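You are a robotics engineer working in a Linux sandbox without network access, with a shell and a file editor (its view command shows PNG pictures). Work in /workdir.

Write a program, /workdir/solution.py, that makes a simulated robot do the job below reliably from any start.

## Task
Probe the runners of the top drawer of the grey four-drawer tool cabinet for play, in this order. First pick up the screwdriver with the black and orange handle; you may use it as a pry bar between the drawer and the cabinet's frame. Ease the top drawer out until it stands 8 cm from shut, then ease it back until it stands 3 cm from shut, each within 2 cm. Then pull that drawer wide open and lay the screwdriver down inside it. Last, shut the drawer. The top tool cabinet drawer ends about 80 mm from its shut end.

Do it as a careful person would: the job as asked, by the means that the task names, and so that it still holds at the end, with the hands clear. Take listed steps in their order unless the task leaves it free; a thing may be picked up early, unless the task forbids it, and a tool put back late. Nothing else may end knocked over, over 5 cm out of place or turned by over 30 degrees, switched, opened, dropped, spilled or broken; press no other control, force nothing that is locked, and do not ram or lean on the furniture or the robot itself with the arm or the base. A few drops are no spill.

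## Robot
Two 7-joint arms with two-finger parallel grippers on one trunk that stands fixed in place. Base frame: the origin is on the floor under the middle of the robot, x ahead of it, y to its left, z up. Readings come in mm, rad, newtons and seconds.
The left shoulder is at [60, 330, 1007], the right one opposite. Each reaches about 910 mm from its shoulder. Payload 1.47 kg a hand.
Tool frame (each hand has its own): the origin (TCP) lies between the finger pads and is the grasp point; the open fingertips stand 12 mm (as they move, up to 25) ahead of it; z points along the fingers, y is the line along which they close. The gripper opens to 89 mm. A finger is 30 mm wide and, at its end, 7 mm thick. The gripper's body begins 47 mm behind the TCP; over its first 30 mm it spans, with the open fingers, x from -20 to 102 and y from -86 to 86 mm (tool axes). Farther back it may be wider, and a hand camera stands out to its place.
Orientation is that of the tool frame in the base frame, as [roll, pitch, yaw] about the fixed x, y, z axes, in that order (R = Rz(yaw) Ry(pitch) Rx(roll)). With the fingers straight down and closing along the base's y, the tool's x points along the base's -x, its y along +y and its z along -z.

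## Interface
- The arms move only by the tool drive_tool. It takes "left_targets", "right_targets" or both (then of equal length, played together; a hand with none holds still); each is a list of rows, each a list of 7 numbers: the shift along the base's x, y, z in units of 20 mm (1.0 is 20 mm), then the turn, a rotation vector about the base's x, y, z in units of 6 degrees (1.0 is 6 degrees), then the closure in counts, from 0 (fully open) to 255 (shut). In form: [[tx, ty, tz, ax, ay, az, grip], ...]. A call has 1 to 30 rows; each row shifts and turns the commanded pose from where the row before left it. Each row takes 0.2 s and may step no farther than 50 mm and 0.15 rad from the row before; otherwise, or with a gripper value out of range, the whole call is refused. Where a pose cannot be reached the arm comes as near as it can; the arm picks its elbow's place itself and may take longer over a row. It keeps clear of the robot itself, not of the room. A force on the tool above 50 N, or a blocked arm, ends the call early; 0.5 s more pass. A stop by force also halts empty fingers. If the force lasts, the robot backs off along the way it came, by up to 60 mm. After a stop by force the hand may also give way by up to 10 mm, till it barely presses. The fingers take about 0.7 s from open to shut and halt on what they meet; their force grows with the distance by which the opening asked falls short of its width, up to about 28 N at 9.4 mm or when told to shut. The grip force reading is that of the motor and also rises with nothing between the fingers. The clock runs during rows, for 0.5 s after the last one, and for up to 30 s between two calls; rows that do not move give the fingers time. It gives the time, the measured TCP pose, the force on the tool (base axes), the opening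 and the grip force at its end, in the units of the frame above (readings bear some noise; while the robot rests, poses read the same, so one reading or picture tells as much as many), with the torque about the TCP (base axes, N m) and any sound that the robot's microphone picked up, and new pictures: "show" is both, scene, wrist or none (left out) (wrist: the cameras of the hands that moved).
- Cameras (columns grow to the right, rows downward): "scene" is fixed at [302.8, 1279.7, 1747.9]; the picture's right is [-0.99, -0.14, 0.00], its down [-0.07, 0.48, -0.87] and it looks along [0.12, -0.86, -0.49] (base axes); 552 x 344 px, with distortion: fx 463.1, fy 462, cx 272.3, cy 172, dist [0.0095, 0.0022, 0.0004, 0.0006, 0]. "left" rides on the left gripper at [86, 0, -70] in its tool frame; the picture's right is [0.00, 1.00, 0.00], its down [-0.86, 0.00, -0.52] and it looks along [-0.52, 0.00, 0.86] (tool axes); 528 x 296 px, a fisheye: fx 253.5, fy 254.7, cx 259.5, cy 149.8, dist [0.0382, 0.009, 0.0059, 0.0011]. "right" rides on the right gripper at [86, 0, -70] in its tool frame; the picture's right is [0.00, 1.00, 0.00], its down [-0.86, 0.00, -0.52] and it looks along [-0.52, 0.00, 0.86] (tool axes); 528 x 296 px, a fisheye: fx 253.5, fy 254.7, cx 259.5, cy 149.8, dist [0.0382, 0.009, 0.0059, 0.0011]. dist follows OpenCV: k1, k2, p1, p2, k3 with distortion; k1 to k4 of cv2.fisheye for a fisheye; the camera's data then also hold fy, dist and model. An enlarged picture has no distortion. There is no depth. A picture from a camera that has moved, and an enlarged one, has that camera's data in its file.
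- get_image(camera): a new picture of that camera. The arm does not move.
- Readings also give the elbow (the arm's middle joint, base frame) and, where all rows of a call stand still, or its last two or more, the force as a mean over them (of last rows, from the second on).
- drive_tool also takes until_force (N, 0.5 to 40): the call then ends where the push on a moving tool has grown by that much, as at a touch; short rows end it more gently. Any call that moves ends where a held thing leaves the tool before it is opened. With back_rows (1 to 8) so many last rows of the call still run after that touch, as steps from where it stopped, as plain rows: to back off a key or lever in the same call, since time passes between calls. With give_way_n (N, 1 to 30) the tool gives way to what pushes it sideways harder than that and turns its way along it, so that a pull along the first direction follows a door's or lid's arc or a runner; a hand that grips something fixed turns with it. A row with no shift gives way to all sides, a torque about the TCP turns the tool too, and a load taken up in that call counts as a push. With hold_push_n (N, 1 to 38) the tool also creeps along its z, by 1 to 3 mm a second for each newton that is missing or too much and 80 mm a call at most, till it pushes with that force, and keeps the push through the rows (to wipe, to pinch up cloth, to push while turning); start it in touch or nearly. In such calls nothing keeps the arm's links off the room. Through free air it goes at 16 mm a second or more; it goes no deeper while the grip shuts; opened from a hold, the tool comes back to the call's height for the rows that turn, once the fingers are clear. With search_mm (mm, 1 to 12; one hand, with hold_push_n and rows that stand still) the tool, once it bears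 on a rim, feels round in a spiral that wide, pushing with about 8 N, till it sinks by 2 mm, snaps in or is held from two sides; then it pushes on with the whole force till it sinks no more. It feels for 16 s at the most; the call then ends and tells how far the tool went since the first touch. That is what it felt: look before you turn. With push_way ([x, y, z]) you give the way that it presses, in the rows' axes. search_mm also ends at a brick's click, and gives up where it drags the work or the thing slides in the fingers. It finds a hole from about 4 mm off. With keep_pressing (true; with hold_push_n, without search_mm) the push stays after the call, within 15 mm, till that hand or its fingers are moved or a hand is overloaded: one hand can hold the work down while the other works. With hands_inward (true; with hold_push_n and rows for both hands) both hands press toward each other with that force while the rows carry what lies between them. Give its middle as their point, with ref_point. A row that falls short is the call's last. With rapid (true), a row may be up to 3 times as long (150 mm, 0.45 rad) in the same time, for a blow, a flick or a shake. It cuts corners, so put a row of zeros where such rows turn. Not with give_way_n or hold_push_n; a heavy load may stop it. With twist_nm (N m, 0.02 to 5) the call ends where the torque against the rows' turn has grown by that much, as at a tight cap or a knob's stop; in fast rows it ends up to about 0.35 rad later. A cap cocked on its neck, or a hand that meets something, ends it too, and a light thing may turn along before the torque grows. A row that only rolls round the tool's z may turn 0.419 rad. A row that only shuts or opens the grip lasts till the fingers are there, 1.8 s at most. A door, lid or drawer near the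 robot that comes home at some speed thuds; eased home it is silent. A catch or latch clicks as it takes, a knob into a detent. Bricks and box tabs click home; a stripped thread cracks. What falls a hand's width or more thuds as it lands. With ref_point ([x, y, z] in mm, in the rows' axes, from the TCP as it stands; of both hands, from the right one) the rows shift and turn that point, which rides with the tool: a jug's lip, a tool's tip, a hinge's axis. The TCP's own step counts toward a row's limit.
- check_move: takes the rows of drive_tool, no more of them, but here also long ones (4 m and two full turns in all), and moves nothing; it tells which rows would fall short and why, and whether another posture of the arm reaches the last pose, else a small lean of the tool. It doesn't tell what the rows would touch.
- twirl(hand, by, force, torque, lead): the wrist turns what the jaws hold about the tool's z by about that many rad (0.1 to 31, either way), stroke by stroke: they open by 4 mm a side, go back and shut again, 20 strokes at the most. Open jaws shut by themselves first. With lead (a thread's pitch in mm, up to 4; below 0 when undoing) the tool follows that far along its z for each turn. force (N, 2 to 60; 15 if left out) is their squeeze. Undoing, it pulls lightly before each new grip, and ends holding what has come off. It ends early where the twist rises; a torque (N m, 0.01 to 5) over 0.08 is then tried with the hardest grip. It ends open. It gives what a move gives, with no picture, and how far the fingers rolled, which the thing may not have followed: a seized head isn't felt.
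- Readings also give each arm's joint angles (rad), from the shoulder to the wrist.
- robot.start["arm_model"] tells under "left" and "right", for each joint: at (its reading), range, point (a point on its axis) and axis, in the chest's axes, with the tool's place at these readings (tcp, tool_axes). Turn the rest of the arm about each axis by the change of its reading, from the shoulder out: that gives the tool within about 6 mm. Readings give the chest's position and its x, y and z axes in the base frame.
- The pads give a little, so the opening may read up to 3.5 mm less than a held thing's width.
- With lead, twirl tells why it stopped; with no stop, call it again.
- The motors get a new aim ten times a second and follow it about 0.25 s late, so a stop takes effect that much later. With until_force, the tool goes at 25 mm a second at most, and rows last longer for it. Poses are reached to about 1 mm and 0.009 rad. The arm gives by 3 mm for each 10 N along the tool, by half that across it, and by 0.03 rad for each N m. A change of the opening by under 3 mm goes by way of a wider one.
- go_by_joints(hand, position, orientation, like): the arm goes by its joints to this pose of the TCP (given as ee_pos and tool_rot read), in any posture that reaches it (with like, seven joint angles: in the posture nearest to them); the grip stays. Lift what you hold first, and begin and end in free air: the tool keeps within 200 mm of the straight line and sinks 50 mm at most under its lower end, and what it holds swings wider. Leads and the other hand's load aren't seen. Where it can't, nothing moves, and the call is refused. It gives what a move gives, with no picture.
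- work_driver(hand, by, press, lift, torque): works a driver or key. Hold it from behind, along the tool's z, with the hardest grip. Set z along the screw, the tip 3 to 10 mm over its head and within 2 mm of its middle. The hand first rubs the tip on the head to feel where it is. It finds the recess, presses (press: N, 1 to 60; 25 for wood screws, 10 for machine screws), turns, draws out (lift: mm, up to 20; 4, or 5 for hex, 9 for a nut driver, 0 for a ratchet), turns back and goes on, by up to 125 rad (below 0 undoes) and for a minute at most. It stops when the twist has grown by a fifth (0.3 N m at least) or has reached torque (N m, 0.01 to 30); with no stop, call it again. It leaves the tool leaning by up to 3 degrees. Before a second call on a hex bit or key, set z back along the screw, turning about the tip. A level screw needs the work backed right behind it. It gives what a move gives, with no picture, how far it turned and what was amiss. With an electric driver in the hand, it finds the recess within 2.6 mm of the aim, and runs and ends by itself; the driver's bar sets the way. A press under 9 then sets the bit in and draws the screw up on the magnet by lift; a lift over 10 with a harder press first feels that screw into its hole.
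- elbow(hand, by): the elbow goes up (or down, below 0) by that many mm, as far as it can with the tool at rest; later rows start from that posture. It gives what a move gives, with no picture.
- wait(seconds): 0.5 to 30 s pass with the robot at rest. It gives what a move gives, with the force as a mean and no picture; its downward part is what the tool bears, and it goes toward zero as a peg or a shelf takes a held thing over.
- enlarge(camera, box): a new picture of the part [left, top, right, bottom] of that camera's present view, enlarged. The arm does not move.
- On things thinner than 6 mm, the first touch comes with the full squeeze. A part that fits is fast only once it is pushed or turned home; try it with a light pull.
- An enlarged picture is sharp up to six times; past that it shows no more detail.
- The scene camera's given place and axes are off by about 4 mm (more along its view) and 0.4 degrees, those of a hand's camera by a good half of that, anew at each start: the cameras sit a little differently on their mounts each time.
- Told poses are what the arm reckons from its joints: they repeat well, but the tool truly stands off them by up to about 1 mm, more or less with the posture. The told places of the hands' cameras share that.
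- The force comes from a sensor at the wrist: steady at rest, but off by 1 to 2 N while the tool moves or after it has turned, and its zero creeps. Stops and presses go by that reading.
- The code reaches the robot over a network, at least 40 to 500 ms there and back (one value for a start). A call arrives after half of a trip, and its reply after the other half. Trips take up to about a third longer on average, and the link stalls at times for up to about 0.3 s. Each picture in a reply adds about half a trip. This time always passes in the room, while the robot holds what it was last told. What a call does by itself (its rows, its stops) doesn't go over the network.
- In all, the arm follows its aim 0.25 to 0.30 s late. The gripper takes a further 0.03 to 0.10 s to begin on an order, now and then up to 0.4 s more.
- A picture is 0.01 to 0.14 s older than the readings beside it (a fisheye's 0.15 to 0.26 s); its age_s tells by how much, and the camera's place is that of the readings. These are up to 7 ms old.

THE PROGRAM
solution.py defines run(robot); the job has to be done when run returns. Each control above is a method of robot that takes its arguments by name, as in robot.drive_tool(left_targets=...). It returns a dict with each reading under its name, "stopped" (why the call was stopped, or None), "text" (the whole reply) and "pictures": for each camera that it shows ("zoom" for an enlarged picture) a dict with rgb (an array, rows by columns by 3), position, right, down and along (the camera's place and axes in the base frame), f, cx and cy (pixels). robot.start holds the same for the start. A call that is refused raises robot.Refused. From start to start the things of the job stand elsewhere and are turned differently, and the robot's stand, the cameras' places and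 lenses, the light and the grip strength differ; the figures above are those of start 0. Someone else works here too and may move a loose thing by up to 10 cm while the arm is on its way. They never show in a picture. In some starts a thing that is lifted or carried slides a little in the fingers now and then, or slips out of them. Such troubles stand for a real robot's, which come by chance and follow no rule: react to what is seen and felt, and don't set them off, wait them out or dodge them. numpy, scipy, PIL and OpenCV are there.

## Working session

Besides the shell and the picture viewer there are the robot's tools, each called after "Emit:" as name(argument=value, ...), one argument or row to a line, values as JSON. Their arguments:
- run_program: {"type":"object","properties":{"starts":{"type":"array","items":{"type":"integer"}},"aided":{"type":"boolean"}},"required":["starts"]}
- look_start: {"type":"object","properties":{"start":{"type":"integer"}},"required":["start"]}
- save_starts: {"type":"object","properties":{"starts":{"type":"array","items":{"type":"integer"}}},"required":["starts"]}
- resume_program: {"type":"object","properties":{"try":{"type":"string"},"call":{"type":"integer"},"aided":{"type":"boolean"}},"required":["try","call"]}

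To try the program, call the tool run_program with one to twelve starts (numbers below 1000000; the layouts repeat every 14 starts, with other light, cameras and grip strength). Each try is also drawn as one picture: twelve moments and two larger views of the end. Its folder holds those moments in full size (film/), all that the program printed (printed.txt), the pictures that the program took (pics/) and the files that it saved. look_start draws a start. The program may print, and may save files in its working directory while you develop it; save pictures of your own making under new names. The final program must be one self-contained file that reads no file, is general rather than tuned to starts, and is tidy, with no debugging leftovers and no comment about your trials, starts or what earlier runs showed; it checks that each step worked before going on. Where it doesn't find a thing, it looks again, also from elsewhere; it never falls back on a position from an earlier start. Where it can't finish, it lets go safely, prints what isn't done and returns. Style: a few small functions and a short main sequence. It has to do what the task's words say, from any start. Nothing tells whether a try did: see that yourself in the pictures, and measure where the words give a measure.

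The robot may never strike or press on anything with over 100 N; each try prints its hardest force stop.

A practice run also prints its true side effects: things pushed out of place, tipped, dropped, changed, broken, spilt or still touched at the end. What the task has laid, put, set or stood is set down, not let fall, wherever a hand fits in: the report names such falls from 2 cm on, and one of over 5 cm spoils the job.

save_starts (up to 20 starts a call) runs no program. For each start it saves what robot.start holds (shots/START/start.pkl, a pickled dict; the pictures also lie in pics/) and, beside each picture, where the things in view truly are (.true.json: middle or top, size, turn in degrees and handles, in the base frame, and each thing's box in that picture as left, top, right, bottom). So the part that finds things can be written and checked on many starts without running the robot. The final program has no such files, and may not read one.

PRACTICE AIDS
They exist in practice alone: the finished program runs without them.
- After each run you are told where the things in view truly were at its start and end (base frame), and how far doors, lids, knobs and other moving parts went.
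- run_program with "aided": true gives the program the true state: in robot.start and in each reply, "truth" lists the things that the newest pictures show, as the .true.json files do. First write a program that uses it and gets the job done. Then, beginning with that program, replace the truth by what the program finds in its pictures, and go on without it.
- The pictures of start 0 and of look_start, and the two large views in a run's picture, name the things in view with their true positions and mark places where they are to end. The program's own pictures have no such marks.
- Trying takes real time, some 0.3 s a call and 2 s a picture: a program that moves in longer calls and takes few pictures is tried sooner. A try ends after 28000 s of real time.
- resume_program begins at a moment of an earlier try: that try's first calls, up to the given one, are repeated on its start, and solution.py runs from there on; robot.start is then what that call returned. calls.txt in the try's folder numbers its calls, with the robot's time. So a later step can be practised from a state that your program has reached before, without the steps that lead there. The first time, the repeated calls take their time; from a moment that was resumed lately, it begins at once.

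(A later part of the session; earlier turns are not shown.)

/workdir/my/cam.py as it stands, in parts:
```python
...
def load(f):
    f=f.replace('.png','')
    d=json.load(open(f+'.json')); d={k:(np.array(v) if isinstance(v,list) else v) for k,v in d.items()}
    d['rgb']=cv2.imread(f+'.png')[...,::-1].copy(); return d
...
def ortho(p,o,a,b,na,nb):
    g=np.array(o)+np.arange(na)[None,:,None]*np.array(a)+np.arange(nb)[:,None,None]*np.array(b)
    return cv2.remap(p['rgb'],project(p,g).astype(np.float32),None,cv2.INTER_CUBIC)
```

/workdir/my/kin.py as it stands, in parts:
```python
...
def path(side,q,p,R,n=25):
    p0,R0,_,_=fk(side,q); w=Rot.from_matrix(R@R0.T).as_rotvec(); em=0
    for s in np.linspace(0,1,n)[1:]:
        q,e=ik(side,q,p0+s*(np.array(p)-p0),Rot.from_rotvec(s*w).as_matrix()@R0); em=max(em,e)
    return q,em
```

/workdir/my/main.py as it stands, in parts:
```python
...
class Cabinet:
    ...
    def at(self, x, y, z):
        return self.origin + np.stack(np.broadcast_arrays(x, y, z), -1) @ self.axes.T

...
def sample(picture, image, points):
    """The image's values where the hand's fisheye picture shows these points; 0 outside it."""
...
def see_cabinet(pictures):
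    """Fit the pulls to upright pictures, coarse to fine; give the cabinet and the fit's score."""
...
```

```bash
cd /workdir && ls runs | tail -20; cat runs/010_start0/log.txt | cut -c1-260
```

```text
002_start1
003_start11
004_start0
005_start0
006_start0
006_start1
006_start11
006_start12
006_start2
006_start3
006_start4
006_start5
006_start6
006_start7
006_start8
006_start9
009_start0
009_start11
010_start0
010_start11
1 get_ready/move R t=1.6 p=[449.3, -349.8, 1220.5] F=[0.4, -0.3, -0.1] w=88.7/88.7 q=[-0.8, -0.2, 0.6, 1.5, 0.1, 1.8, 3.0]
2 _run_code/get_ready R t=5.8 p=[450.5, -350.1, 1219.8] F=[0.2, 1.0, -0.6] w=88.7/88.7 q=[-0.1, -0.2, 0.0, 1.5, 0.0, 1.8, -0.1]
3 find_cabinet/move L t=7.6 p=[380.1, 149.7, 1250.3] F=[-0.3, 0.1, -0.3] w=88.7/88.7 q=[1.4, -0.3, -0.7, 1.4, -0.2, 1.9, -2.4]
4 find_cabinet/look L [taken: ] TRUE tool [773.0, -82.0, 985.0] yaw -164.0 tilt 0 TRUE drawer 0.0
5 find_cabinet/move L t=9.6 p=[259.6, 150.7, 1119.6] F=[-0.2, 0.1, -0.3] w=88.7/88.7 q=[1.4, -0.9, -0.2, 2.4, -0.5, 1.6, -1.9]
6 find_cabinet/look L [taken: ] TRUE tool [773.0, -82.0, 985.0] yaw -164.0 tilt 0 TRUE drawer 0.0
7 find_cabinet/move L t=11.2 p=[249.7, 149.5, 1230.4] F=[-0.5, 0.0, -0.1] w=88.7/88.7 q=[1.4, -0.6, -0.3, 1.8, -0.2, 2.0, -2.1]
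8 find_cabinet/look L [taken: ] TRUE tool [773.0, -82.0, 985.0] yaw -164.0 tilt 0 TRUE drawer 0.0
   = see_cabinet (array([475. , 211.2, 940. ]), 0.0, 0.689727450167238)
9 pick_up/grip R t=13.3 p=[450.2, -350.2, 1219.9] F=[0.2, 1.0, -1.1] w=88.7/59.9 q=[-0.1, -0.2, 0.0, 1.5, 0.0, 1.8, -0.1]
10 aim_at_screwdriver/find_screwdriver/move R t=16.5 p=[665.2, -18.9, 1219.4] F=[0.2, 1.2, -1.4] w=88.7/59.9 q=[0.3, 0.5, 0.3, 0.9, -0.3, 1.3, 0.3]
11 aim_at_screwdriver/find_screwdriver/look R [taken: ] TRUE tool [773.0, -82.0, 985.0] yaw -164.0 tilt 0 TRUE drawer 0.0
   = see_screwdriver Screwdriver(centre=array([819.6, -65.9, 984. ]), heading=-165.2234439179858)
   = plan_grasp (array([813. , -67.7, 993.8]), array([ 14.8,   0. , -35. ]))
12 pick_up/aim_at_screwdriver/move R t=19.1 p=[771.3, -78.9, 1070.3] F=[0.1, 1.1, -1.0] w=88.7/59.9 q=[0.2, 0.6, 0.3, 1.2, -0.3, 0.8, 0.2]
13 pick_up/aim_at_screwdriver/move R t=20.0 p=[771.6, -78.6, 1070.8] F=[0.4, 1.1, -0.4] w=88.7/59.9 q=[0.2, 0.6, 0.3, 1.2, -0.3, 0.8, 0.2]
14 pick_up/aim_at_screwdriver/look R [taken: ] TRUE tool [773.0, -82.0, 985.0] yaw -164.0 tilt 0 TRUE drawer 0.0
   = see_screwdriver Screwdriver(centre=array([821.1, -67.4, 984. ]), heading=-164.53709282972227)
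   = plan_grasp (array([814.5, -69.3, 993.8]), array([ 15.5,   0. , -35. ]))
15 pick_up/move R t=21.6 p=[772.2, -81.0, 1070.4] F=[0.3, 1.2, -0.7] w=88.7/59.9 q=[0.2, 0.6, 0.3, 1.2, -0.3, 0.8, 0.2]
16 pick_up R t=25.4 p=[814.0, -68.9, 1006.2] F=[0.2, -0.3, 0.5] w=88.7/59.9 q=[0.2, 0.8, 0.2, 1.0, -0.3, 0.7, 0.2]
17 pick_up R t=28.0 p=[813.9, -69.3, 995.3] F=[0.4, 0.5, 0.5] w=88.7/59.9 q=[0.2, 0.8, 0.2, 1.1, -0.3, 0.7, 0.2] STOP stopped in row 10 (right hand): the force on the tool changed by as much as was asked; the commanded pose now 
18 pick_up R t=29.0 p=[813.7, -69.8, 999.7] F=[0.0, 0.2, -0.1] w=88.7/59.9 q=[0.2, 0.8, 0.2, 1.1, -0.3, 0.7, 0.2]
19 pick_up/grip R t=30.2 p=[813.6, -69.0, 1002.7] F=[-0.4, 0.9, 3.1] w=88.7/5.9 q=[0.2, 0.8, 0.2, 1.1, -0.3, 0.7, 0.2]
20 pick_up/move R t=32.0 p=[772.9, -81.5, 1066.7] F=[0.6, -0.5, -1.8] w=88.7/5.9 q=[0.2, 0.6, 0.3, 1.2, -0.3, 0.8, 0.2]
21 pick_up/grip R t=33.2 p=[773.0, -81.4, 1068.0] F=[-0.2, -0.1, -0.5] w=88.7/59.9 q=[0.2, 0.6, 0.3, 1.2, -0.3, 0.8, 0.2]
22 aim_at_screwdriver/find_screwdriver/move R t=35.2 p=[665.4, -19.0, 1219.5] F=[-0.1, 0.1, -1.3] w=88.7/59.9 q=[0.3, 0.4, 0.3, 0.9, -0.3, 1.3, 0.3]
23 aim_at_screwdriver/find_screwdriver/look R [taken: ] TRUE tool [773.0, -33.0, 978.0] yaw -149.0 tilt 173 TRUE drawer 0.0
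   = see_screwdriver Screwdriver(centre=array([816. ,  -3.9, 984. ]), heading=-148.7307188829551)
   = plan_grasp (array([809.4,  -7.9, 993.2]), array([ 31.3,   0. , -40. ]))
24 pick_up/aim_at_screwdriver/move R t=37.9 p=[768.4, -32.5, 1065.6] F=[0.1, -0.1, -0.7] w=88.7/59.9 q=[0.1, 0.6, 0.4, 1.3, -0.1, 0.6, -0.1]
25 pick_up/aim_at_screwdriver/move R t=38.8 p=[768.2, -33.7, 1066.3] F=[0.2, 0.2, -0.1] w=88.7/59.9 q=[0.1, 0.6, 0.4, 1.3, -0.2, 0.6, -0.1]
26 pick_up/aim_at_screwdriver/look R [taken: ] TRUE tool [773.0, -33.0, 978.0] yaw -149.0 tilt 173 TRUE drawer 0.0
   = see_screwdriver Screwdriver(centre=array([816.6,  -6.2, 984. ]), heading=-148.78684518318707)
   = plan_grasp (array([810. , -10.2, 993.2]), array([ 31.2,   0. , -40. ]))
27 pick_up/move R t=40.2 p=[768.1, -34.3, 1065.4] F=[0.3, 0.2, -0.4] w=88.7/59.9 q=[0.1, 0.6, 0.4, 1.3, -0.1, 0.6, -0.1]
28 pick_up R t=44.0 p=[809.4, -10.8, 1004.4] F=[-0.1, -0.3, 0.1] w=88.7/59.9 q=[0.2, 0.8, 0.3, 1.1, -0.2, 0.6, -0.1]
29 pick_up R t=46.3 p=[809.6, -11.0, 995.1] F=[0.1, -0.1, 0.9] w=88.7/59.9 q=[0.2, 0.8, 0.3, 1.1, -0.2, 0.6, -0.1] STOP stopped in row 8 (right hand): the force on the tool changed by as much as was asked; the commanded pose now l
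30 pick_up R t=47.1 p=[809.3, -10.2, 1000.4] F=[0.1, -0.2, 0.0] w=88.7/59.9 q=[0.2, 0.8, 0.3, 1.1, -0.2, 0.6, -0.1]
31 pick_up/grip R t=48.3 p=[809.5, -10.6, 1000.3] F=[-0.1, 0.6, 0.2] w=88.7/33.7 q=[0.2, 0.8, 0.3, 1.1, -0.2, 0.6, -0.1]
32 pick_up/move R t=50.1 p=[769.0, -35.5, 1065.0] F=[0.1, 0.0, -0.9] w=88.7/33.7 q=[0.1, 0.6, 0.4, 1.3, -0.1, 0.6, -0.1]
33 slide_drawer/take_pull/grip L t=51.4 p=[250.2, 149.6, 1230.4] F=[-0.1, -0.1, 0.1] w=68.0/33.7 q=[1.4, -0.6, -0.3, 1.7, -0.2, 2.0, -2.1]
34 slide_drawer/take_pull/move L t=55.6 p=[436.6, 115.1, 1087.1] F=[-0.5, -0.6, -0.7] w=68.0/33.7 q=[1.3, -0.6, -0.4, 2.8, -2.1, 1.3, -2.5]
35 slide_drawer/take_pull/move L t=57.6 p=[438.3, 116.0, 928.9] F=[0.2, -0.5, -0.4] w=68.0/33.7 q=[1.4, -0.0, -0.5, 2.8, -2.1, 1.4, -1.8]
36 slide_drawer/take_pull L t=62.2 p=[491.1, 115.5, 928.6] F=[-1.2, 0.2, 0.2] w=68.0/33.7 q=[1.3, 0.1, -0.5, 2.7, -2.3, 1.3, -1.8] STOP stopped in row 20 (left hand): the force on the tool changed by as much as was asked; the commanded pose now l
37 slide_drawer/take_pull/move L t=63.0 p=[483.1, 115.4, 929.5] F=[0.0, -0.1, -0.1] w=68.0/33.7 q=[1.3, 0.1, -0.5, 2.7, -2.3, 1.3, -1.8]
38 slide_drawer/take_pull/grip L t=64.5 p=[483.0, 115.2, 932.2] F=[-3.1, 1.4, 6.7] w=23.2/33.7 q=[1.3, 0.1, -0.5, 2.7, -2.3, 1.3, -1.8]
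39 slide_drawer/take_pull L t=65.3 p=[483.0, 115.2, 932.2] F=[-0.6, 0.6, -1.2] w=23.2/33.7 q=[1.3, 0.1, -0.5, 2.7, -2.3, 1.3, -1.8]
40 slide_drawer L t=68.7 p=[404.8, 115.2, 932.1] F=[3.2, -1.9, -1.9] w=23.2/33.7 q=[1.5, -0.1, -0.4, 2.9, -2.0, 1.5, -1.9]
41 slide_drawer/leave_pull/grip L t=70.3 p=[404.7, 115.2, 932.1] F=[-0.4, 0.1, 0.1] w=68.4/33.7 q=[1.5, -0.1, -0.3, 2.9, -2.0, 1.5, -1.9]
42 slide_drawer/leave_pull/move L t=71.5 p=[358.3, 115.9, 932.9] F=[-0.2, 0.0, -0.1] w=68.4/33.7 q=[1.5, -0.1, -0.2, 2.9, -1.8, 1.5, -1.9]
43 slide_drawer/leave_pull/move L t=73.3 p=[358.5, 115.8, 1093.0] F=[-0.2, 0.2, 0.0] w=68.4/33.7 q=[1.5, -0.8, -0.2, 2.9, -1.8, 1.5, -2.6]
44 slide_drawer/leave_pull/move L t=77.5 p=[250.6, 149.7, 1230.2] F=[0.0, 0.4, 0.2] w=68.4/33.7 q=[1.4, -0.6, -0.3, 1.8, -0.2, 2.0, -2.1]
45 slide_drawer/look L [taken: ] TRUE tool [733.0, -56.0, 1042.0] yaw -149.0 tilt 173 TRUE drawer 78.2
   = see_opening 73.0
46 slide_drawer/take_pull/grip L t=78.5 p=[250.9, 149.8, 1229.9] F=[-0.4, 0.4, 0.1] w=68.4/33.7 q=[1.4, -0.6, -0.3, 1.8, -0.2, 2.0, -2.1]
47 slide_drawer/take_pull/move L t=82.8 p=[360.8, 115.4, 1091.2] F=[0.0, 0.0, 0.5] w=68.4/33.7 q=[1.5, -0.8, -0.2, 2.9, -1.8, 1.4, -2.6]
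48 slide_drawer/take_pull/move L t=84.8 p=[359.3, 115.6, 932.4] F=[-0.4, 0.2, -0.2] w=68.4/33.7 q=[1.5, -0.1, -0.2, 2.9, -1.8, 1.5, -1.9]
49 slide_drawer/take_pull/move L t=86.4 p=[405.5, 115.0, 932.2] F=[-0.1, -0.3, -0.1] w=68.4/33.7 q=[1.4, -0.1, -0.3, 2.9, -2.0, 1.4, -1.9]
50 slide_drawer/take_pull/grip L t=87.8 p=[405.4, 115.3, 932.3] F=[-0.2, 0.0, -0.3] w=23.2/33.7 q=[1.4, -0.1, -0.3, 2.9, -2.0, 1.5, -1.9]
51 slide_drawer/take_pull L t=88.7 p=[405.4, 115.3, 932.3] F=[-0.2, -0.1, -0.2] w=23.2/33.7 q=[1.4, -0.1, -0.3, 2.9, -2.0, 1.5, -1.9]
52 slide_drawer L t=91.1 p=[451.4, 115.4, 932.3] F=[-4.9, 1.6, 0.3] w=23.2/33.7 q=[1.3, 0.0, -0.4, 2.8, -2.2, 1.4, -1.8]
53 slide_drawer/leave_pull/grip L t=92.7 p=[451.5, 115.3, 932.3] F=[-0.2, -0.1, -0.3] w=68.0/33.7 q=[1.3, 0.0, -0.4, 2.8, -2.2, 1.4, -1.8]
54 slide_drawer/leave_pull/move L t=94.0 p=[408.6, 115.4, 932.0] F=[0.0, 0.5, -0.3] w=68.0/33.7 q=[1.4, -0.1, -0.3, 2.9, -2.0, 1.4, -1.9]
55 slide_drawer/leave_pull/move L t=95.6 p=[408.7, 114.7, 1092.1] F=[-0.4, 0.3, -0.2] w=68.0/33.7 q=[1.3, -0.7, -0.3, 2.8, -2.0, 1.3, -2.5]
56 slide_drawer/leave_pull/move L t=99.8 p=[250.1, 150.7, 1231.2] F=[-0.5, 0.4, 0.5] w=68.0/33.7 q=[1.3, -0.6, -0.3, 1.8, -0.2, 2.0, -2.1]
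57 slide_drawer/look L [taken: ] TRUE tool [733.0, -56.0, 1042.0] yaw -149.0 tilt 172 TRUE drawer 32.1
   = see_opening 27.0
58 slide_drawer/take_pull/grip L t=100.8 p=[250.4, 150.8, 1231.2] F=[-0.5, 0.8, 0.1] w=68.0/33.7 q=[1.3, -0.6, -0.3, 1.8, -0.2, 2.0, -2.1]
59 slide_drawer/take_pull/move L t=105.0 p=[407.1, 115.0, 1092.0] F=[-0.2, 0.3, -0.2] w=68.0/33.7 q=[1.3, -0.7, -0.3, 2.9, -2.0, 1.3, -2.5]
60 slide_drawer/take_pull/move L t=107.0 p=[406.5, 115.0, 933.0] F=[-0.3, -0.2, -0.1] w=68.0/33.7 q=[1.3, -0.1, -0.3, 2.9, -2.0, 1.4, -1.9]
61 slide_drawer/take_pull/move L t=108.6 p=[451.3, 114.9, 931.3] F=[-0.2, 0.5, 0.2] w=68.0/33.7 q=[1.3, -0.0, -0.3, 2.8, -2.2, 1.4, -1.9]
62 slide_drawer/take_pull/grip L t=109.8 p=[451.5, 115.6, 932.4] F=[-0.2, 1.1, 2.4] w=23.2/33.7 q=[1.3, 0.0, -0.3, 2.8, -2.2, 1.4, -1.8]
63 slide_drawer/take_pull L t=110.7 p=[451.5, 115.6, 932.4] F=[0.1, 0.9, 2.6] w=23.2/33.7 q=[1.3, 0.0, -0.3, 2.8, -2.2, 1.4, -1.8]
64 slide_drawer L t=115.9 p=[139.2, 115.3, 932.2] F=[4.8, -2.3, 3.3] w=23.2/33.7 q=[2.0, 0.1, 0.3, 2.7, -0.9, 1.8, -1.8]
65 slide_drawer/leave_pull/grip L t=118.4 p=[139.1, 114.9, 931.8] F=[-0.2, 0.5, 0.0] w=68.0/33.7 q=[2.0, 0.1, 0.3, 2.7, -0.9, 1.8, -1.8]
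66 slide_drawer/leave_pull/move L t=119.6 p=[93.7, 115.4, 931.6] F=[-0.5, 0.7, 0.0] w=68.0/33.7 q=[2.0, 0.1, 0.4, 2.6, -0.8, 1.9, -1.8]
67 slide_drawer/leave_pull/move L t=121.2 p=[93.8, 115.4, 1092.4] F=[-0.3, 0.3, -0.1] w=68.0/33.7 q=[2.1, -0.4, 0.4, 2.6, -0.9, 2.1, -2.3]
68 slide_drawer/leave_pull/move L t=122.9 p=[127.0, 121.9, 1121.0] F=[-0.7, 0.3, 0.2] w=68.0/33.7 q=[1.9, -0.5, 0.2, 2.4, -0.8, 2.1, -2.2] [left hand out of reach, approached as far as the arm can: row 5 (row 5: the arm would meet the robot's body; short by 12
```

```bash
cd /workdir && ls runs/010_start11/pics | head -50; cat runs/010_start11/log.txt | cut -c1-200 | tail -50; cat my/mont.py; cat my/cam.py; cat my/kin.py
```

```text
000_left.json
000_left.png
000_right.json
000_right.png
000_scene.json
000_scene.png
005_left.json
005_left.png
007_left.json
007_left.png
009_left.json
009_left.png
013_right.json
013_right.png
017_right.json
017_right.png
042_left.json
042_left.png
057_left.json
057_left.png
073_left.json
073_left.png
074_left.json
074_left.png
083_right.json
083_right.png
086_right.json
086_right.png
103_left.json
103_left.png
43 slide_drawer/leave_pull/move L t=76.3 p=[458.3, 115.9, 1093.3] F=[0.0, 0.4, -0.2] w=68.5/33.3 q=[1.2, -0.6, -0.3, 2.7, -2.1, 1.1, -2.5]
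44 slide_drawer/leave_pull/move L t=80.5 p=[249.6, 149.4, 1230.5] F=[3.1, -0.7, -4.8] w=68.5/33.3 q=[1.2, -0.6, -0.2, 1.8, -0.1, 1.9, -2.2]
45 slide_drawer/look L [taken: ] TRUE tool [655.0, -172.0, 1072.0] yaw -15.0 tilt 1 TRUE drawer 32.1
   = see_opening 29.0
46 slide_drawer/take_pull/grip L t=81.3 p=[249.9, 149.4, 1230.2] F=[3.2, -0.8, -4.8] w=68.5/33.3 q=[1.2, -0.6, -0.2, 1.8, -0.1, 1.9, -2.2]
47 slide_drawer/take_pull/move L t=85.5 p=[456.5, 115.0, 1090.8] F=[0.0, -0.3, 0.2] w=68.5/33.3 q=[1.2, -0.6, -0.3, 2.8, -2.1, 1.1, -2.4]
48 slide_drawer/take_pull/move L t=87.5 p=[457.3, 116.6, 933.1] F=[0.1, -0.2, 0.1] w=68.5/33.3 q=[1.2, -0.0, -0.3, 2.8, -2.2, 1.3, -1.9]
49 slide_drawer/take_pull/move L t=89.1 p=[502.5, 115.3, 932.2] F=[-0.1, -0.2, -0.2] w=68.5/33.3 q=[1.1, 0.1, -0.4, 2.7, -2.3, 1.3, -1.8]
50 slide_drawer/take_pull/grip L t=90.2 p=[502.4, 115.3, 932.6] F=[-0.6, -0.3, -0.2] w=23.3/33.3 q=[1.1, 0.1, -0.3, 2.7, -2.3, 1.3, -1.8]
51 slide_drawer/take_pull L t=91.0 p=[502.4, 115.3, 932.6] F=[1.1, 0.2, -0.2] w=23.3/33.3 q=[1.1, 0.1, -0.3, 2.7, -2.3, 1.3, -1.8]
52 slide_drawer L t=96.4 p=[173.9, 116.2, 932.2] F=[2.6, -6.9, -0.1] w=23.3/33.3 q=[1.9, -0.0, 0.3, 2.8, -1.0, 1.8, -1.8]
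53 slide_drawer/leave_pull/grip L t=98.8 p=[174.0, 116.4, 932.2] F=[-0.1, 0.0, -0.3] w=68.1/33.3 q=[1.9, -0.0, 0.3, 2.8, -1.0, 1.8, -1.8]
54 slide_drawer/leave_pull/move L t=100.0 p=[128.3, 117.2, 932.8] F=[-0.4, -0.1, -0.4] w=68.1/33.3 q=[1.9, 0.1, 0.4, 2.7, -0.9, 1.8, -1.8]
55 slide_drawer/leave_pull/move L t=101.6 p=[128.7, 117.7, 1093.2] F=[0.2, 0.1, 0.2] w=68.1/33.3 q=[2.0, -0.5, 0.4, 2.7, -1.0, 2.0, -2.4]
56 slide_drawer/leave_pull/move L t=105.7 p=[249.2, 149.9, 1229.9] F=[3.4, -0.8, -4.7] w=68.1/33.3 q=[1.5, -0.6, -0.4, 1.7, -0.2, 2.0, -2.0]
57 slide_drawer/look L [taken: ] TRUE tool [655.0, -172.0, 1072.0] yaw -15.0 tilt 1 TRUE drawer 359.6
   = see_opening 361.0
58 lay_down/look L [taken: ] TRUE tool [655.0, -172.0, 1072.0] yaw -15.0 tilt 1 TRUE drawer 359.6
   = plan_laying (array([351. , -80.9, 806. ]), array([80.,  0.,  0.]))
59 lay_down/move L t=108.1 p=[329.7, 329.5, 1229.6] F=[2.7, -1.2, -4.7] w=68.1/33.3 q=[1.5, -0.9, -0.6, 1.7, -0.5, 2.2, -2.4]
60 lay_down/move R t=111.6 p=[350.3, -81.3, 1068.6] F=[0.3, -0.1, -1.0] w=68.1/33.3 q=[0.4, -0.3, 0.2, 2.1, 0.1, 1.4, -0.8]
61 lay_down/move R t=114.8 p=[351.7, -81.1, 835.6] F=[0.4, -0.3, -1.0] w=68.1/33.3 q=[0.4, -0.1, 0.3, 2.5, 0.0, 0.7, -0.7]
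62 lay_down R t=118.0 p=[352.1, -81.1, 810.0] F=[-0.3, -0.6, 1.1] w=68.1/33.3 q=[0.4, 0.0, 0.3, 2.6, 0.0, 0.6, -0.7] STOP stopped in row 13 (right hand): the force on the tool changed by as much as wa
63 lay_down/grip R t=119.0 p=[352.1, -81.1, 809.9] F=[0.0, -0.1, -0.1] w=68.1/50.3 q=[0.4, 0.0, 0.3, 2.6, 0.0, 0.6, -0.7]
64 lay_down/move R t=120.7 p=[350.4, -80.8, 905.8] F=[-0.3, 0.2, -0.1] w=68.1/50.3 q=[0.4, -0.2, 0.3, 2.5, 0.1, 0.9, -0.7]
65 lay_down/look R [taken: ] TRUE tool [362.0, -22.0, 799.0] yaw 80.0 tilt 0 TRUE drawer 359.6
   = see_screwdriver Screwdriver(centre=array([350.9, -79. , 794. ]), heading=79.8793417364198)
66 lay_down/move R t=123.1 p=[351.6, -81.1, 1105.7] F=[0.1, 0.1, 0.2] w=68.1/50.3 q=[0.4, -0.3, 0.2, 2.0, 0.1, 1.5, -0.8]
67 lay_down/look R [taken: ] TRUE tool [362.0, -22.0, 799.0] yaw 80.0 tilt 0 TRUE drawer 359.6
   = see_screwdriver Screwdriver(centre=array([349.7, -74.6, 794. ]), heading=79.50919233933409)
68 lay_down/move R t=126.3 p=[449.0, -350.5, 1220.3] F=[-0.2, 0.4, 0.1] w=68.1/50.3 q=[0.1, -0.2, -0.1, 1.5, -0.0, 1.8, -0.4]
69 slide_drawer/take_pull/grip L t=127.1 p=[329.9, 329.9, 1229.4] F=[3.0, -0.8, -4.7] w=68.1/50.3 q=[1.5, -0.9, -0.6, 1.7, -0.5, 2.2, -2.4]
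70 slide_drawer/take_pull/move L t=131.4 p=[127.9, 117.5, 1092.3] F=[0.2, -0.2, 0.2] w=68.1/50.3 q=[1.8, -0.5, 0.5, 2.7, -0.9, 2.0, -2.5]
71 slide_drawer/take_pull/move L t=133.4 p=[129.4, 118.5, 932.9] F=[0.0, -0.4, 0.0] w=68.1/50.3 q=[1.7, 0.1, 0.6, 2.7, -0.9, 1.8, -1.8]
72 slide_drawer/take_pull/move L t=134.9 p=[173.6, 117.9, 932.5] F=[0.1, -0.3, -0.1] w=68.1/50.3 q=[1.6, -0.0, 0.6, 2.8, -1.0, 1.7, -1.9]
73 slide_drawer/take_pull/grip L t=136.1 p=[173.3, 117.8, 932.2] F=[-0.9, -1.2, -0.2] w=23.3/50.3 q=[1.6, -0.0, 0.6, 2.8, -1.0, 1.8, -1.9]
74 slide_drawer/take_pull L t=136.9 p=[173.3, 117.8, 932.2] F=[-0.3, -0.8, 0.0] w=23.3/50.3 q=[1.6, -0.0, 0.6, 2.8, -1.0, 1.8, -1.9]
75 slide_drawer L t=142.2 p=[507.5, 117.1, 932.7] F=[-3.6, 4.8, 0.4] w=23.3/50.3 q=[0.9, 0.1, -0.1, 2.7, -2.4, 1.3, -1.8]
76 slide_drawer L t=145.4 p=[534.0, 117.0, 932.6] F=[-10.2, 4.7, 1.9] w=23.3/50.3 q=[0.9, 0.1, -0.2, 2.6, -2.4, 1.3, -1.8] [heard: click]
77 slide_drawer/leave_pull/grip L t=147.4 p=[534.3, 116.8, 932.1] F=[0.1, -0.1, -0.1] w=68.5/50.3 q=[0.9, 0.2, -0.2, 2.6, -2.4, 1.3, -1.8]
78 slide_drawer/leave_pull/move L t=148.6 p=[492.2, 115.3, 932.2] F=[0.1, 0.1, -0.2] w=68.5/50.3 q=[1.0, 0.1, -0.1, 2.7, -2.3, 1.3, -1.8]
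79 slide_drawer/leave_pull/move L t=150.2 p=[491.3, 115.1, 1092.7] F=[0.4, 0.3, 0.0] w=68.5/50.3 q=[0.9, -0.4, -0.2, 2.7, -2.2, 1.0, -2.3]
80 slide_drawer/leave_pull/move L t=154.4 p=[249.9, 149.3, 1229.7] F=[3.4, -0.6, -5.0] w=68.5/50.3 q=[1.0, -0.6, -0.1, 1.8, -0.1, 1.9, -2.3]
81 slide_drawer/look L [taken: ] TRUE tool [722.0, -22.0, 799.0] yaw 80.0 tilt 0 TRUE drawer -0.0
   = see_opening 169.0
82 slide_drawer/take_pull/grip L t=155.2 p=[250.4, 149.5, 1229.5] F=[3.4, -0.6, -4.6] w=68.5/50.3 q=[1.0, -0.6, -0.1, 1.8, -0.1, 1.9, -2.3]
83 slide_drawer/take_pull/move L t=159.4 p=[319.1, 116.6, 1092.0] F=[0.3, -0.2, -0.4] w=68.5/50.3 q=[1.2, -0.9, 0.2, 3.0, -1.5, 1.3, -2.6]
84 slide_drawer/take_pull/move L t=161.4 p=[320.3, 117.1, 932.6] F=[0.3, -0.1, -0.2] w=68.5/50.3 q=[1.1, -0.2, 0.4, 3.0, -1.6, 1.5, -1.9]
85 slide_drawer/take_pull/move L t=162.9 p=[364.4, 116.5, 933.0] F=[0.0, -0.2, -0.1] w=68.5/50.3 q=[1.0, -0.1, 0.3, 2.9, -1.8, 1.4, -1.9]
86 slide_drawer/take_pull/grip L t=164.3 p=[364.7, 116.6, 933.0] F=[0.0, 0.1, -0.3] w=0.0/50.3 q=[1.0, -0.1, 0.3, 2.9, -1.8, 1.4, -1.9]
import sys,cv2,numpy as np,os
out=sys.argv[1]; cols=int(sys.argv[2]); fs=sys.argv[3:]
ims=[cv2.imread(f) for f in fs]
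h=max(i.shape[0] for i in ims); w=max(i.shape[1] for i in ims)
S=np.zeros((h*((len(ims)+cols-1)//cols),w*cols,3),np.uint8)
for k,(i,f) in enumerate(zip(ims,fs)):
    y,x=k//cols*h,k%cols*w; S[y:y+i.shape[0],x:x+i.shape[1]]=i
    cv2.putText(S,f.replace('runs/','').replace('/pics','')[-40:],(x+4,y+14),0,0.45,(0,0,255),1)
cv2.imwrite(out,S)
import json,cv2,numpy as np
def load(f):
    f=f.replace('.png','')
    d=json.load(open(f+'.json')); d={k:(np.array(v) if isinstance(v,list) else v) for k,v in d.items()}
    d['rgb']=cv2.imread(f+'.png')[...,::-1].copy(); return d
def axes(p): return np.array([p['right'],p['down'],p['along']])
def KK(p): return np.array([[p['f'],0,p['cx']],[0,p.get('fy',p['f']),p['cy']],[0,0,1.]])
def ray(p,uv):
    uv=np.array(uv,float).reshape(-1,1,2)
    if p.get('model')=='fisheye': n=cv2.fisheye.undistortPoints(uv,KK(p),p['dist'])
    else: n=cv2.undistortPoints(uv,KK(p),p.get('dist',np.zeros(5)))
    n=np.c_[n.reshape(-1,2),np.ones(len(uv))]@axes(p)
    return (n/np.linalg.norm(n,axis=1,keepdims=True)).squeeze()
def tri(*obs):
    A=np.zeros((3,3));b=np.zeros(3)
    for p,uv in obs:
        d=ray(p,uv);M=np.eye(3)-np.outer(d,d);A+=M;b+=M@p['position']
    return np.linalg.solve(A,b)
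def onplane(p,uv,ax,v):
    d=ray(p,uv); return p['position']+d*(v-p['position'][ax])/d[ax]
def project(p,X):
    X=np.asarray(X,float); c=((X.reshape(-1,3)-p['position'])@axes(p).T).reshape(-1,1,3); z=np.zeros(3)
    if p.get('model')=='fisheye': uv=cv2.fisheye.projectPoints(c,z,z,KK(p),p['dist'])[0]
    else: uv=cv2.projectPoints(c,z,z,KK(p),p.get('dist',np.zeros(5)))[0]
    uv[c[:,0,2]<=0]=-99
    return uv.reshape(X.shape[:-1]+(2,))
def ortho(p,o,a,b,na,nb):
    g=np.array(o)+np.arange(na)[None,:,None]*np.array(a)+np.arange(nb)[:,None,None]*np.array(b)
    return cv2.remap(p['rgb'],project(p,g).astype(np.float32),None,cv2.INTER_CUBIC)
import pickle,numpy as np
from scipy.spatial.transform import Rotation as Rot
np.set_printoptions(precision=2,suppress=True,linewidth=200)
DOWN=np.array([[-1,0,0],[0,1,0],[0,0,-1.]])
def rot(ax,deg): return Rot.from_euler(ax,deg,degrees=True).as_matrix()
S=pickle.load(open('/workdir/shots/0/start.pkl','rb'))
def fk(side,q):
    m=S['arm_model'][side]; R=np.eye(3); t=np.zeros(3); P=[];A=[]
    for i in range(7):
        a=np.array(m['axis'][i]);a/=np.linalg.norm(a); p=np.array(m['point'][i])
        P.append(R@p+t);A.append(R@a)
        Ri=Rot.from_rotvec(a*(q[i]-m['at'][i])).as_matrix()
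        t=t+R@(p-Ri@p); R=R@Ri
    c=np.array([0,0,1007.])
    return R@np.array(m['tcp'])+t+c, R@np.array(m['tool_axes']).T, np.array(P)+c, np.array(A)
def ik(side,q,p,R,it=30):
    q=np.array(q,float); rng=np.array(S['arm_model'][side]['range'])
    for _ in range(it):
        p0,R0,P,A=fk(side,q)
        e=np.r_[(p-p0)/300,Rot.from_matrix(R@R0.T).as_rotvec()]
        if np.linalg.norm(e)<1e-4: break
        J=np.vstack([np.cross(A,p0-P).T/300,A.T])
        q=np.clip(q+J.T@np.linalg.solve(J@J.T+1e-3*np.eye(6),e),rng[:,0],rng[:,1])
    return q,np.linalg.norm(e)*300
def path(side,q,p,R,n=25):
    p0,R0,_,_=fk(side,q); w=Rot.from_matrix(R@R0.T).as_rotvec(); em=0
    for s in np.linspace(0,1,n)[1:]:
        q,e=ik(side,q,p0+s*(np.array(p)-p0),Rot.from_rotvec(s*w).as_matrix()@R0); em=max(em,e)
    return q,em
```

```bash
cd /workdir && P=runs/010_start11/pics; python3 my/mont.py my/m.png 3 $P/005_left.png $P/007_left.png $P/009_left.png $P/042_left.png $P/057_left.png $P/073_left.png $P/103_left.png $P/083_right.png $P/086_right.png
```

```text
(no output)
```

View /workdir/my/m.png

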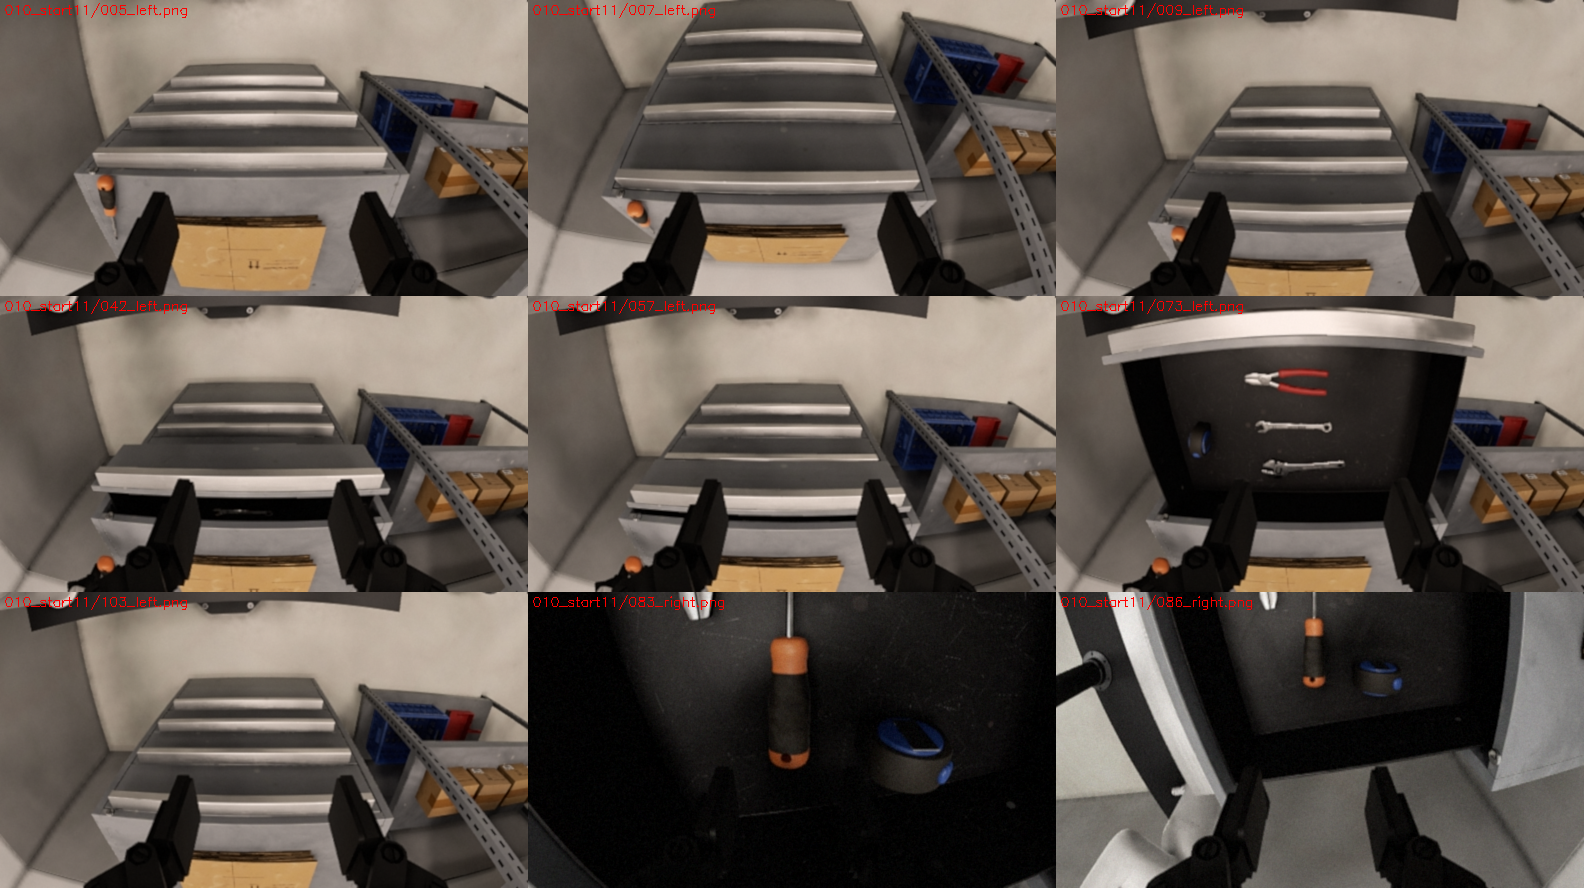

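```bash
cd /workdir && cat > my/t1.py <<'E'
import sys; sys.path.insert(0,'my')
from cam import *; from main import *
np.set_printoptions(precision=1,suppress=True,linewidth=220)
P='runs/010_start11/pics/'
pics=[load(P+f'{n}_left') for n in('005','007','009')]
cab,s=see_cabinet(pics); print(cab.origin,cab.yaw,s)
for n in('005','042','057','073','103'):
    p=load(P+n+'_left'); x=np.arange(100,-80,-4.); y=np.linspace(-60,160,23)
    print(n,np.median(sample(p,p['rgb'].mean(2),cab.at(x[:,None],y,0)),1).round().astype(int))
ims=[]
for r,yc in(('010_start11',100),('010_start0',200)):
    pics=[load(f'runs/{r}/pics/{n}_left') for n in('005','007','009')]
    cab,s=see_cabinet(pics); print(cab.origin,cab.yaw,s)
    for p in pics:
        o=ortho(p,[cab.origin[0]-40,yc-360,942],[0,.5,0],[.5,0,0],1440,240)
        for yy in(-285,285): o[::6,int((yy+360)*2)]=(255,0,0)
        ims.append(o)
cv2.imwrite('my/m.png',np.vstack(ims)[...,::-1])
E
python3 my/t1.py; python3 -c "
import json
for t in json.load(open('/workdir/shots/11/pics/000_scene.true.json')): print(t)"
```

```text
[530.  111.9 938. ] -0.3999999999999999 0.7900574306550213
005 [134 134 135 134 135 135 136 136 136 137 141 140  98  77  77  82 100 127 145 157 175 184 191 193 202 176 114 114  99  61  59  61  63  63  63  62  58  59  81 118 152 169 185 199 157]
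042 [138 139 140 140 140 140 140 142 148 134  94  79  81  83  80  54  17   2   1   2   3   9   7   8   2   1   1   1   2   1   1   6  63 137 149 150 142 176 189 192 199 203 205 207 213]
057 [141 142 143 144 144 144 143 144 152 140 102  85  85  86  83  61  24   3   1   7  62 122 143 145 153 166 181 188 195 201 204 206 211 212 146 108 107 103  90  62  57  60  61  62  64]
073 [136 136 138 138 138 137 137 139 139 116  89  81  82  83  78  52  12   2   2   2   2   2   2   2   2   2   2   2   2   2   2   2   2   2   2   2   4  13   9  10  13  16  19  21  22]
103 [139 140 141 141 141 141 141 143 147 127  94  81  80  79  76  86 107 110 125 139 155 169 176 182 199 207 157 115 112 112 107  77  52  52  54  55  56  57  58  60  61  63  64  65  66]
[530.  111.9 938. ] -0.3999999999999999 0.7900574306550213
time_s
thingsTraceback (most recent call last):
  File "/workdir/my/t1.py", line 12, in <module>
    pics=[load(f'runs/{r}/pics/{n}_left') for n in('005','007','009')]
          ~~~~^^^^^^^^^^^^^^^^^^^^^^^^^^^
  File "/workdir/my/cam.py", line 4, in load
    d=json.load(open(f+'.json')); d={k:(np.array(v) if isinstance(v,list) else v) for k,v in d.items()}
                ~~~~^^^^^^^^^^^
FileNotFoundError: [Errno 2] No such file or directory: 'runs/010_start0/pics/009_left.json'
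```

View /workdir/my/m.png

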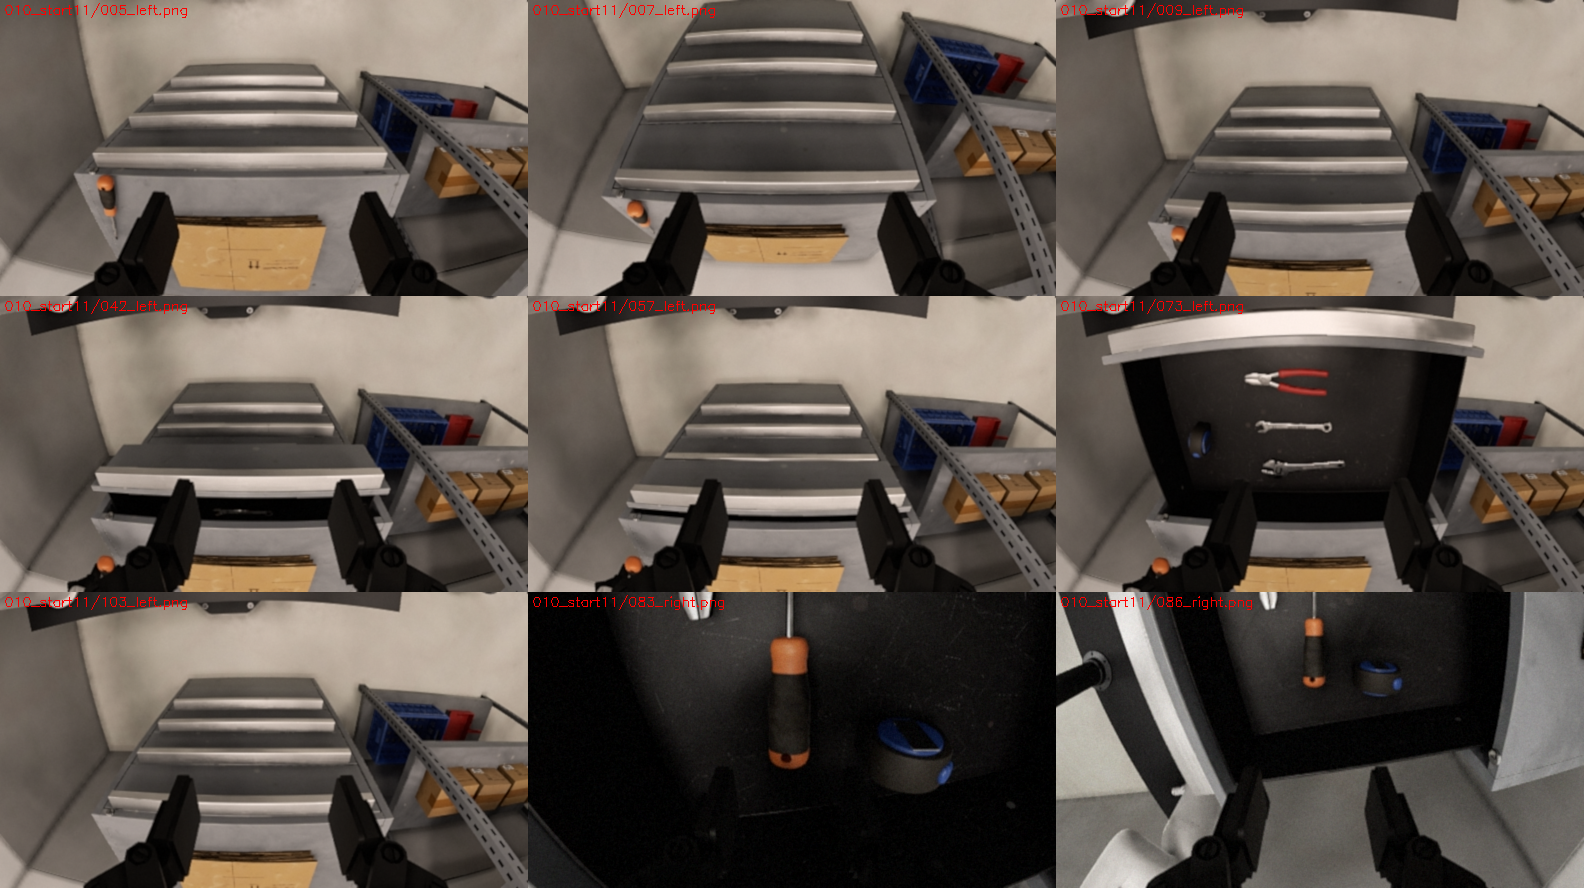

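```bash
cd /workdir && sed -i "s|pics=\[load(f'runs/{r}/pics/{n}_left') for n in('005','007','009')\]|import glob; pics=[load(f) for f in sorted(glob.glob(f'runs/{r}/pics/*_left.png'))[1:4]]|" my/t1.py && python3 my/t1.py | tail -2; python3 -c "
import json
for t in json.load(open('/workdir/shots/11/pics/000_scene.true.json'))['things']: print(t)"
```

```text
[530.  111.9 938. ] -0.3999999999999999 0.7900574306550213
[475.  211.2 940. ] 0.0 0.689727450167238
{'name': 'cross screwdriver', 'centre': [654.0, -172.0, 985.0], 'size': [204.0, 34.0, 31.0], 'yaw': -15.0, 'tilt': 0, 'foot_top_z': [970.0, 1001.0], 'handles': [[599.0, -157.0, 985.0]], 'box': [328, 214, 406, 231]}
{'name': 'top tool cabinet drawer', 'centre': [678.0, 100.0, 840.0], 'handles': [[528.0, 100.0, 928.0]], 'moves': 'slides', 'axis': [-1.0, 0.0, 0.0], 'now': 0.0, 'shut_open': [0.0, 375.0], 'box': [233, 113, 345, 264]}
```

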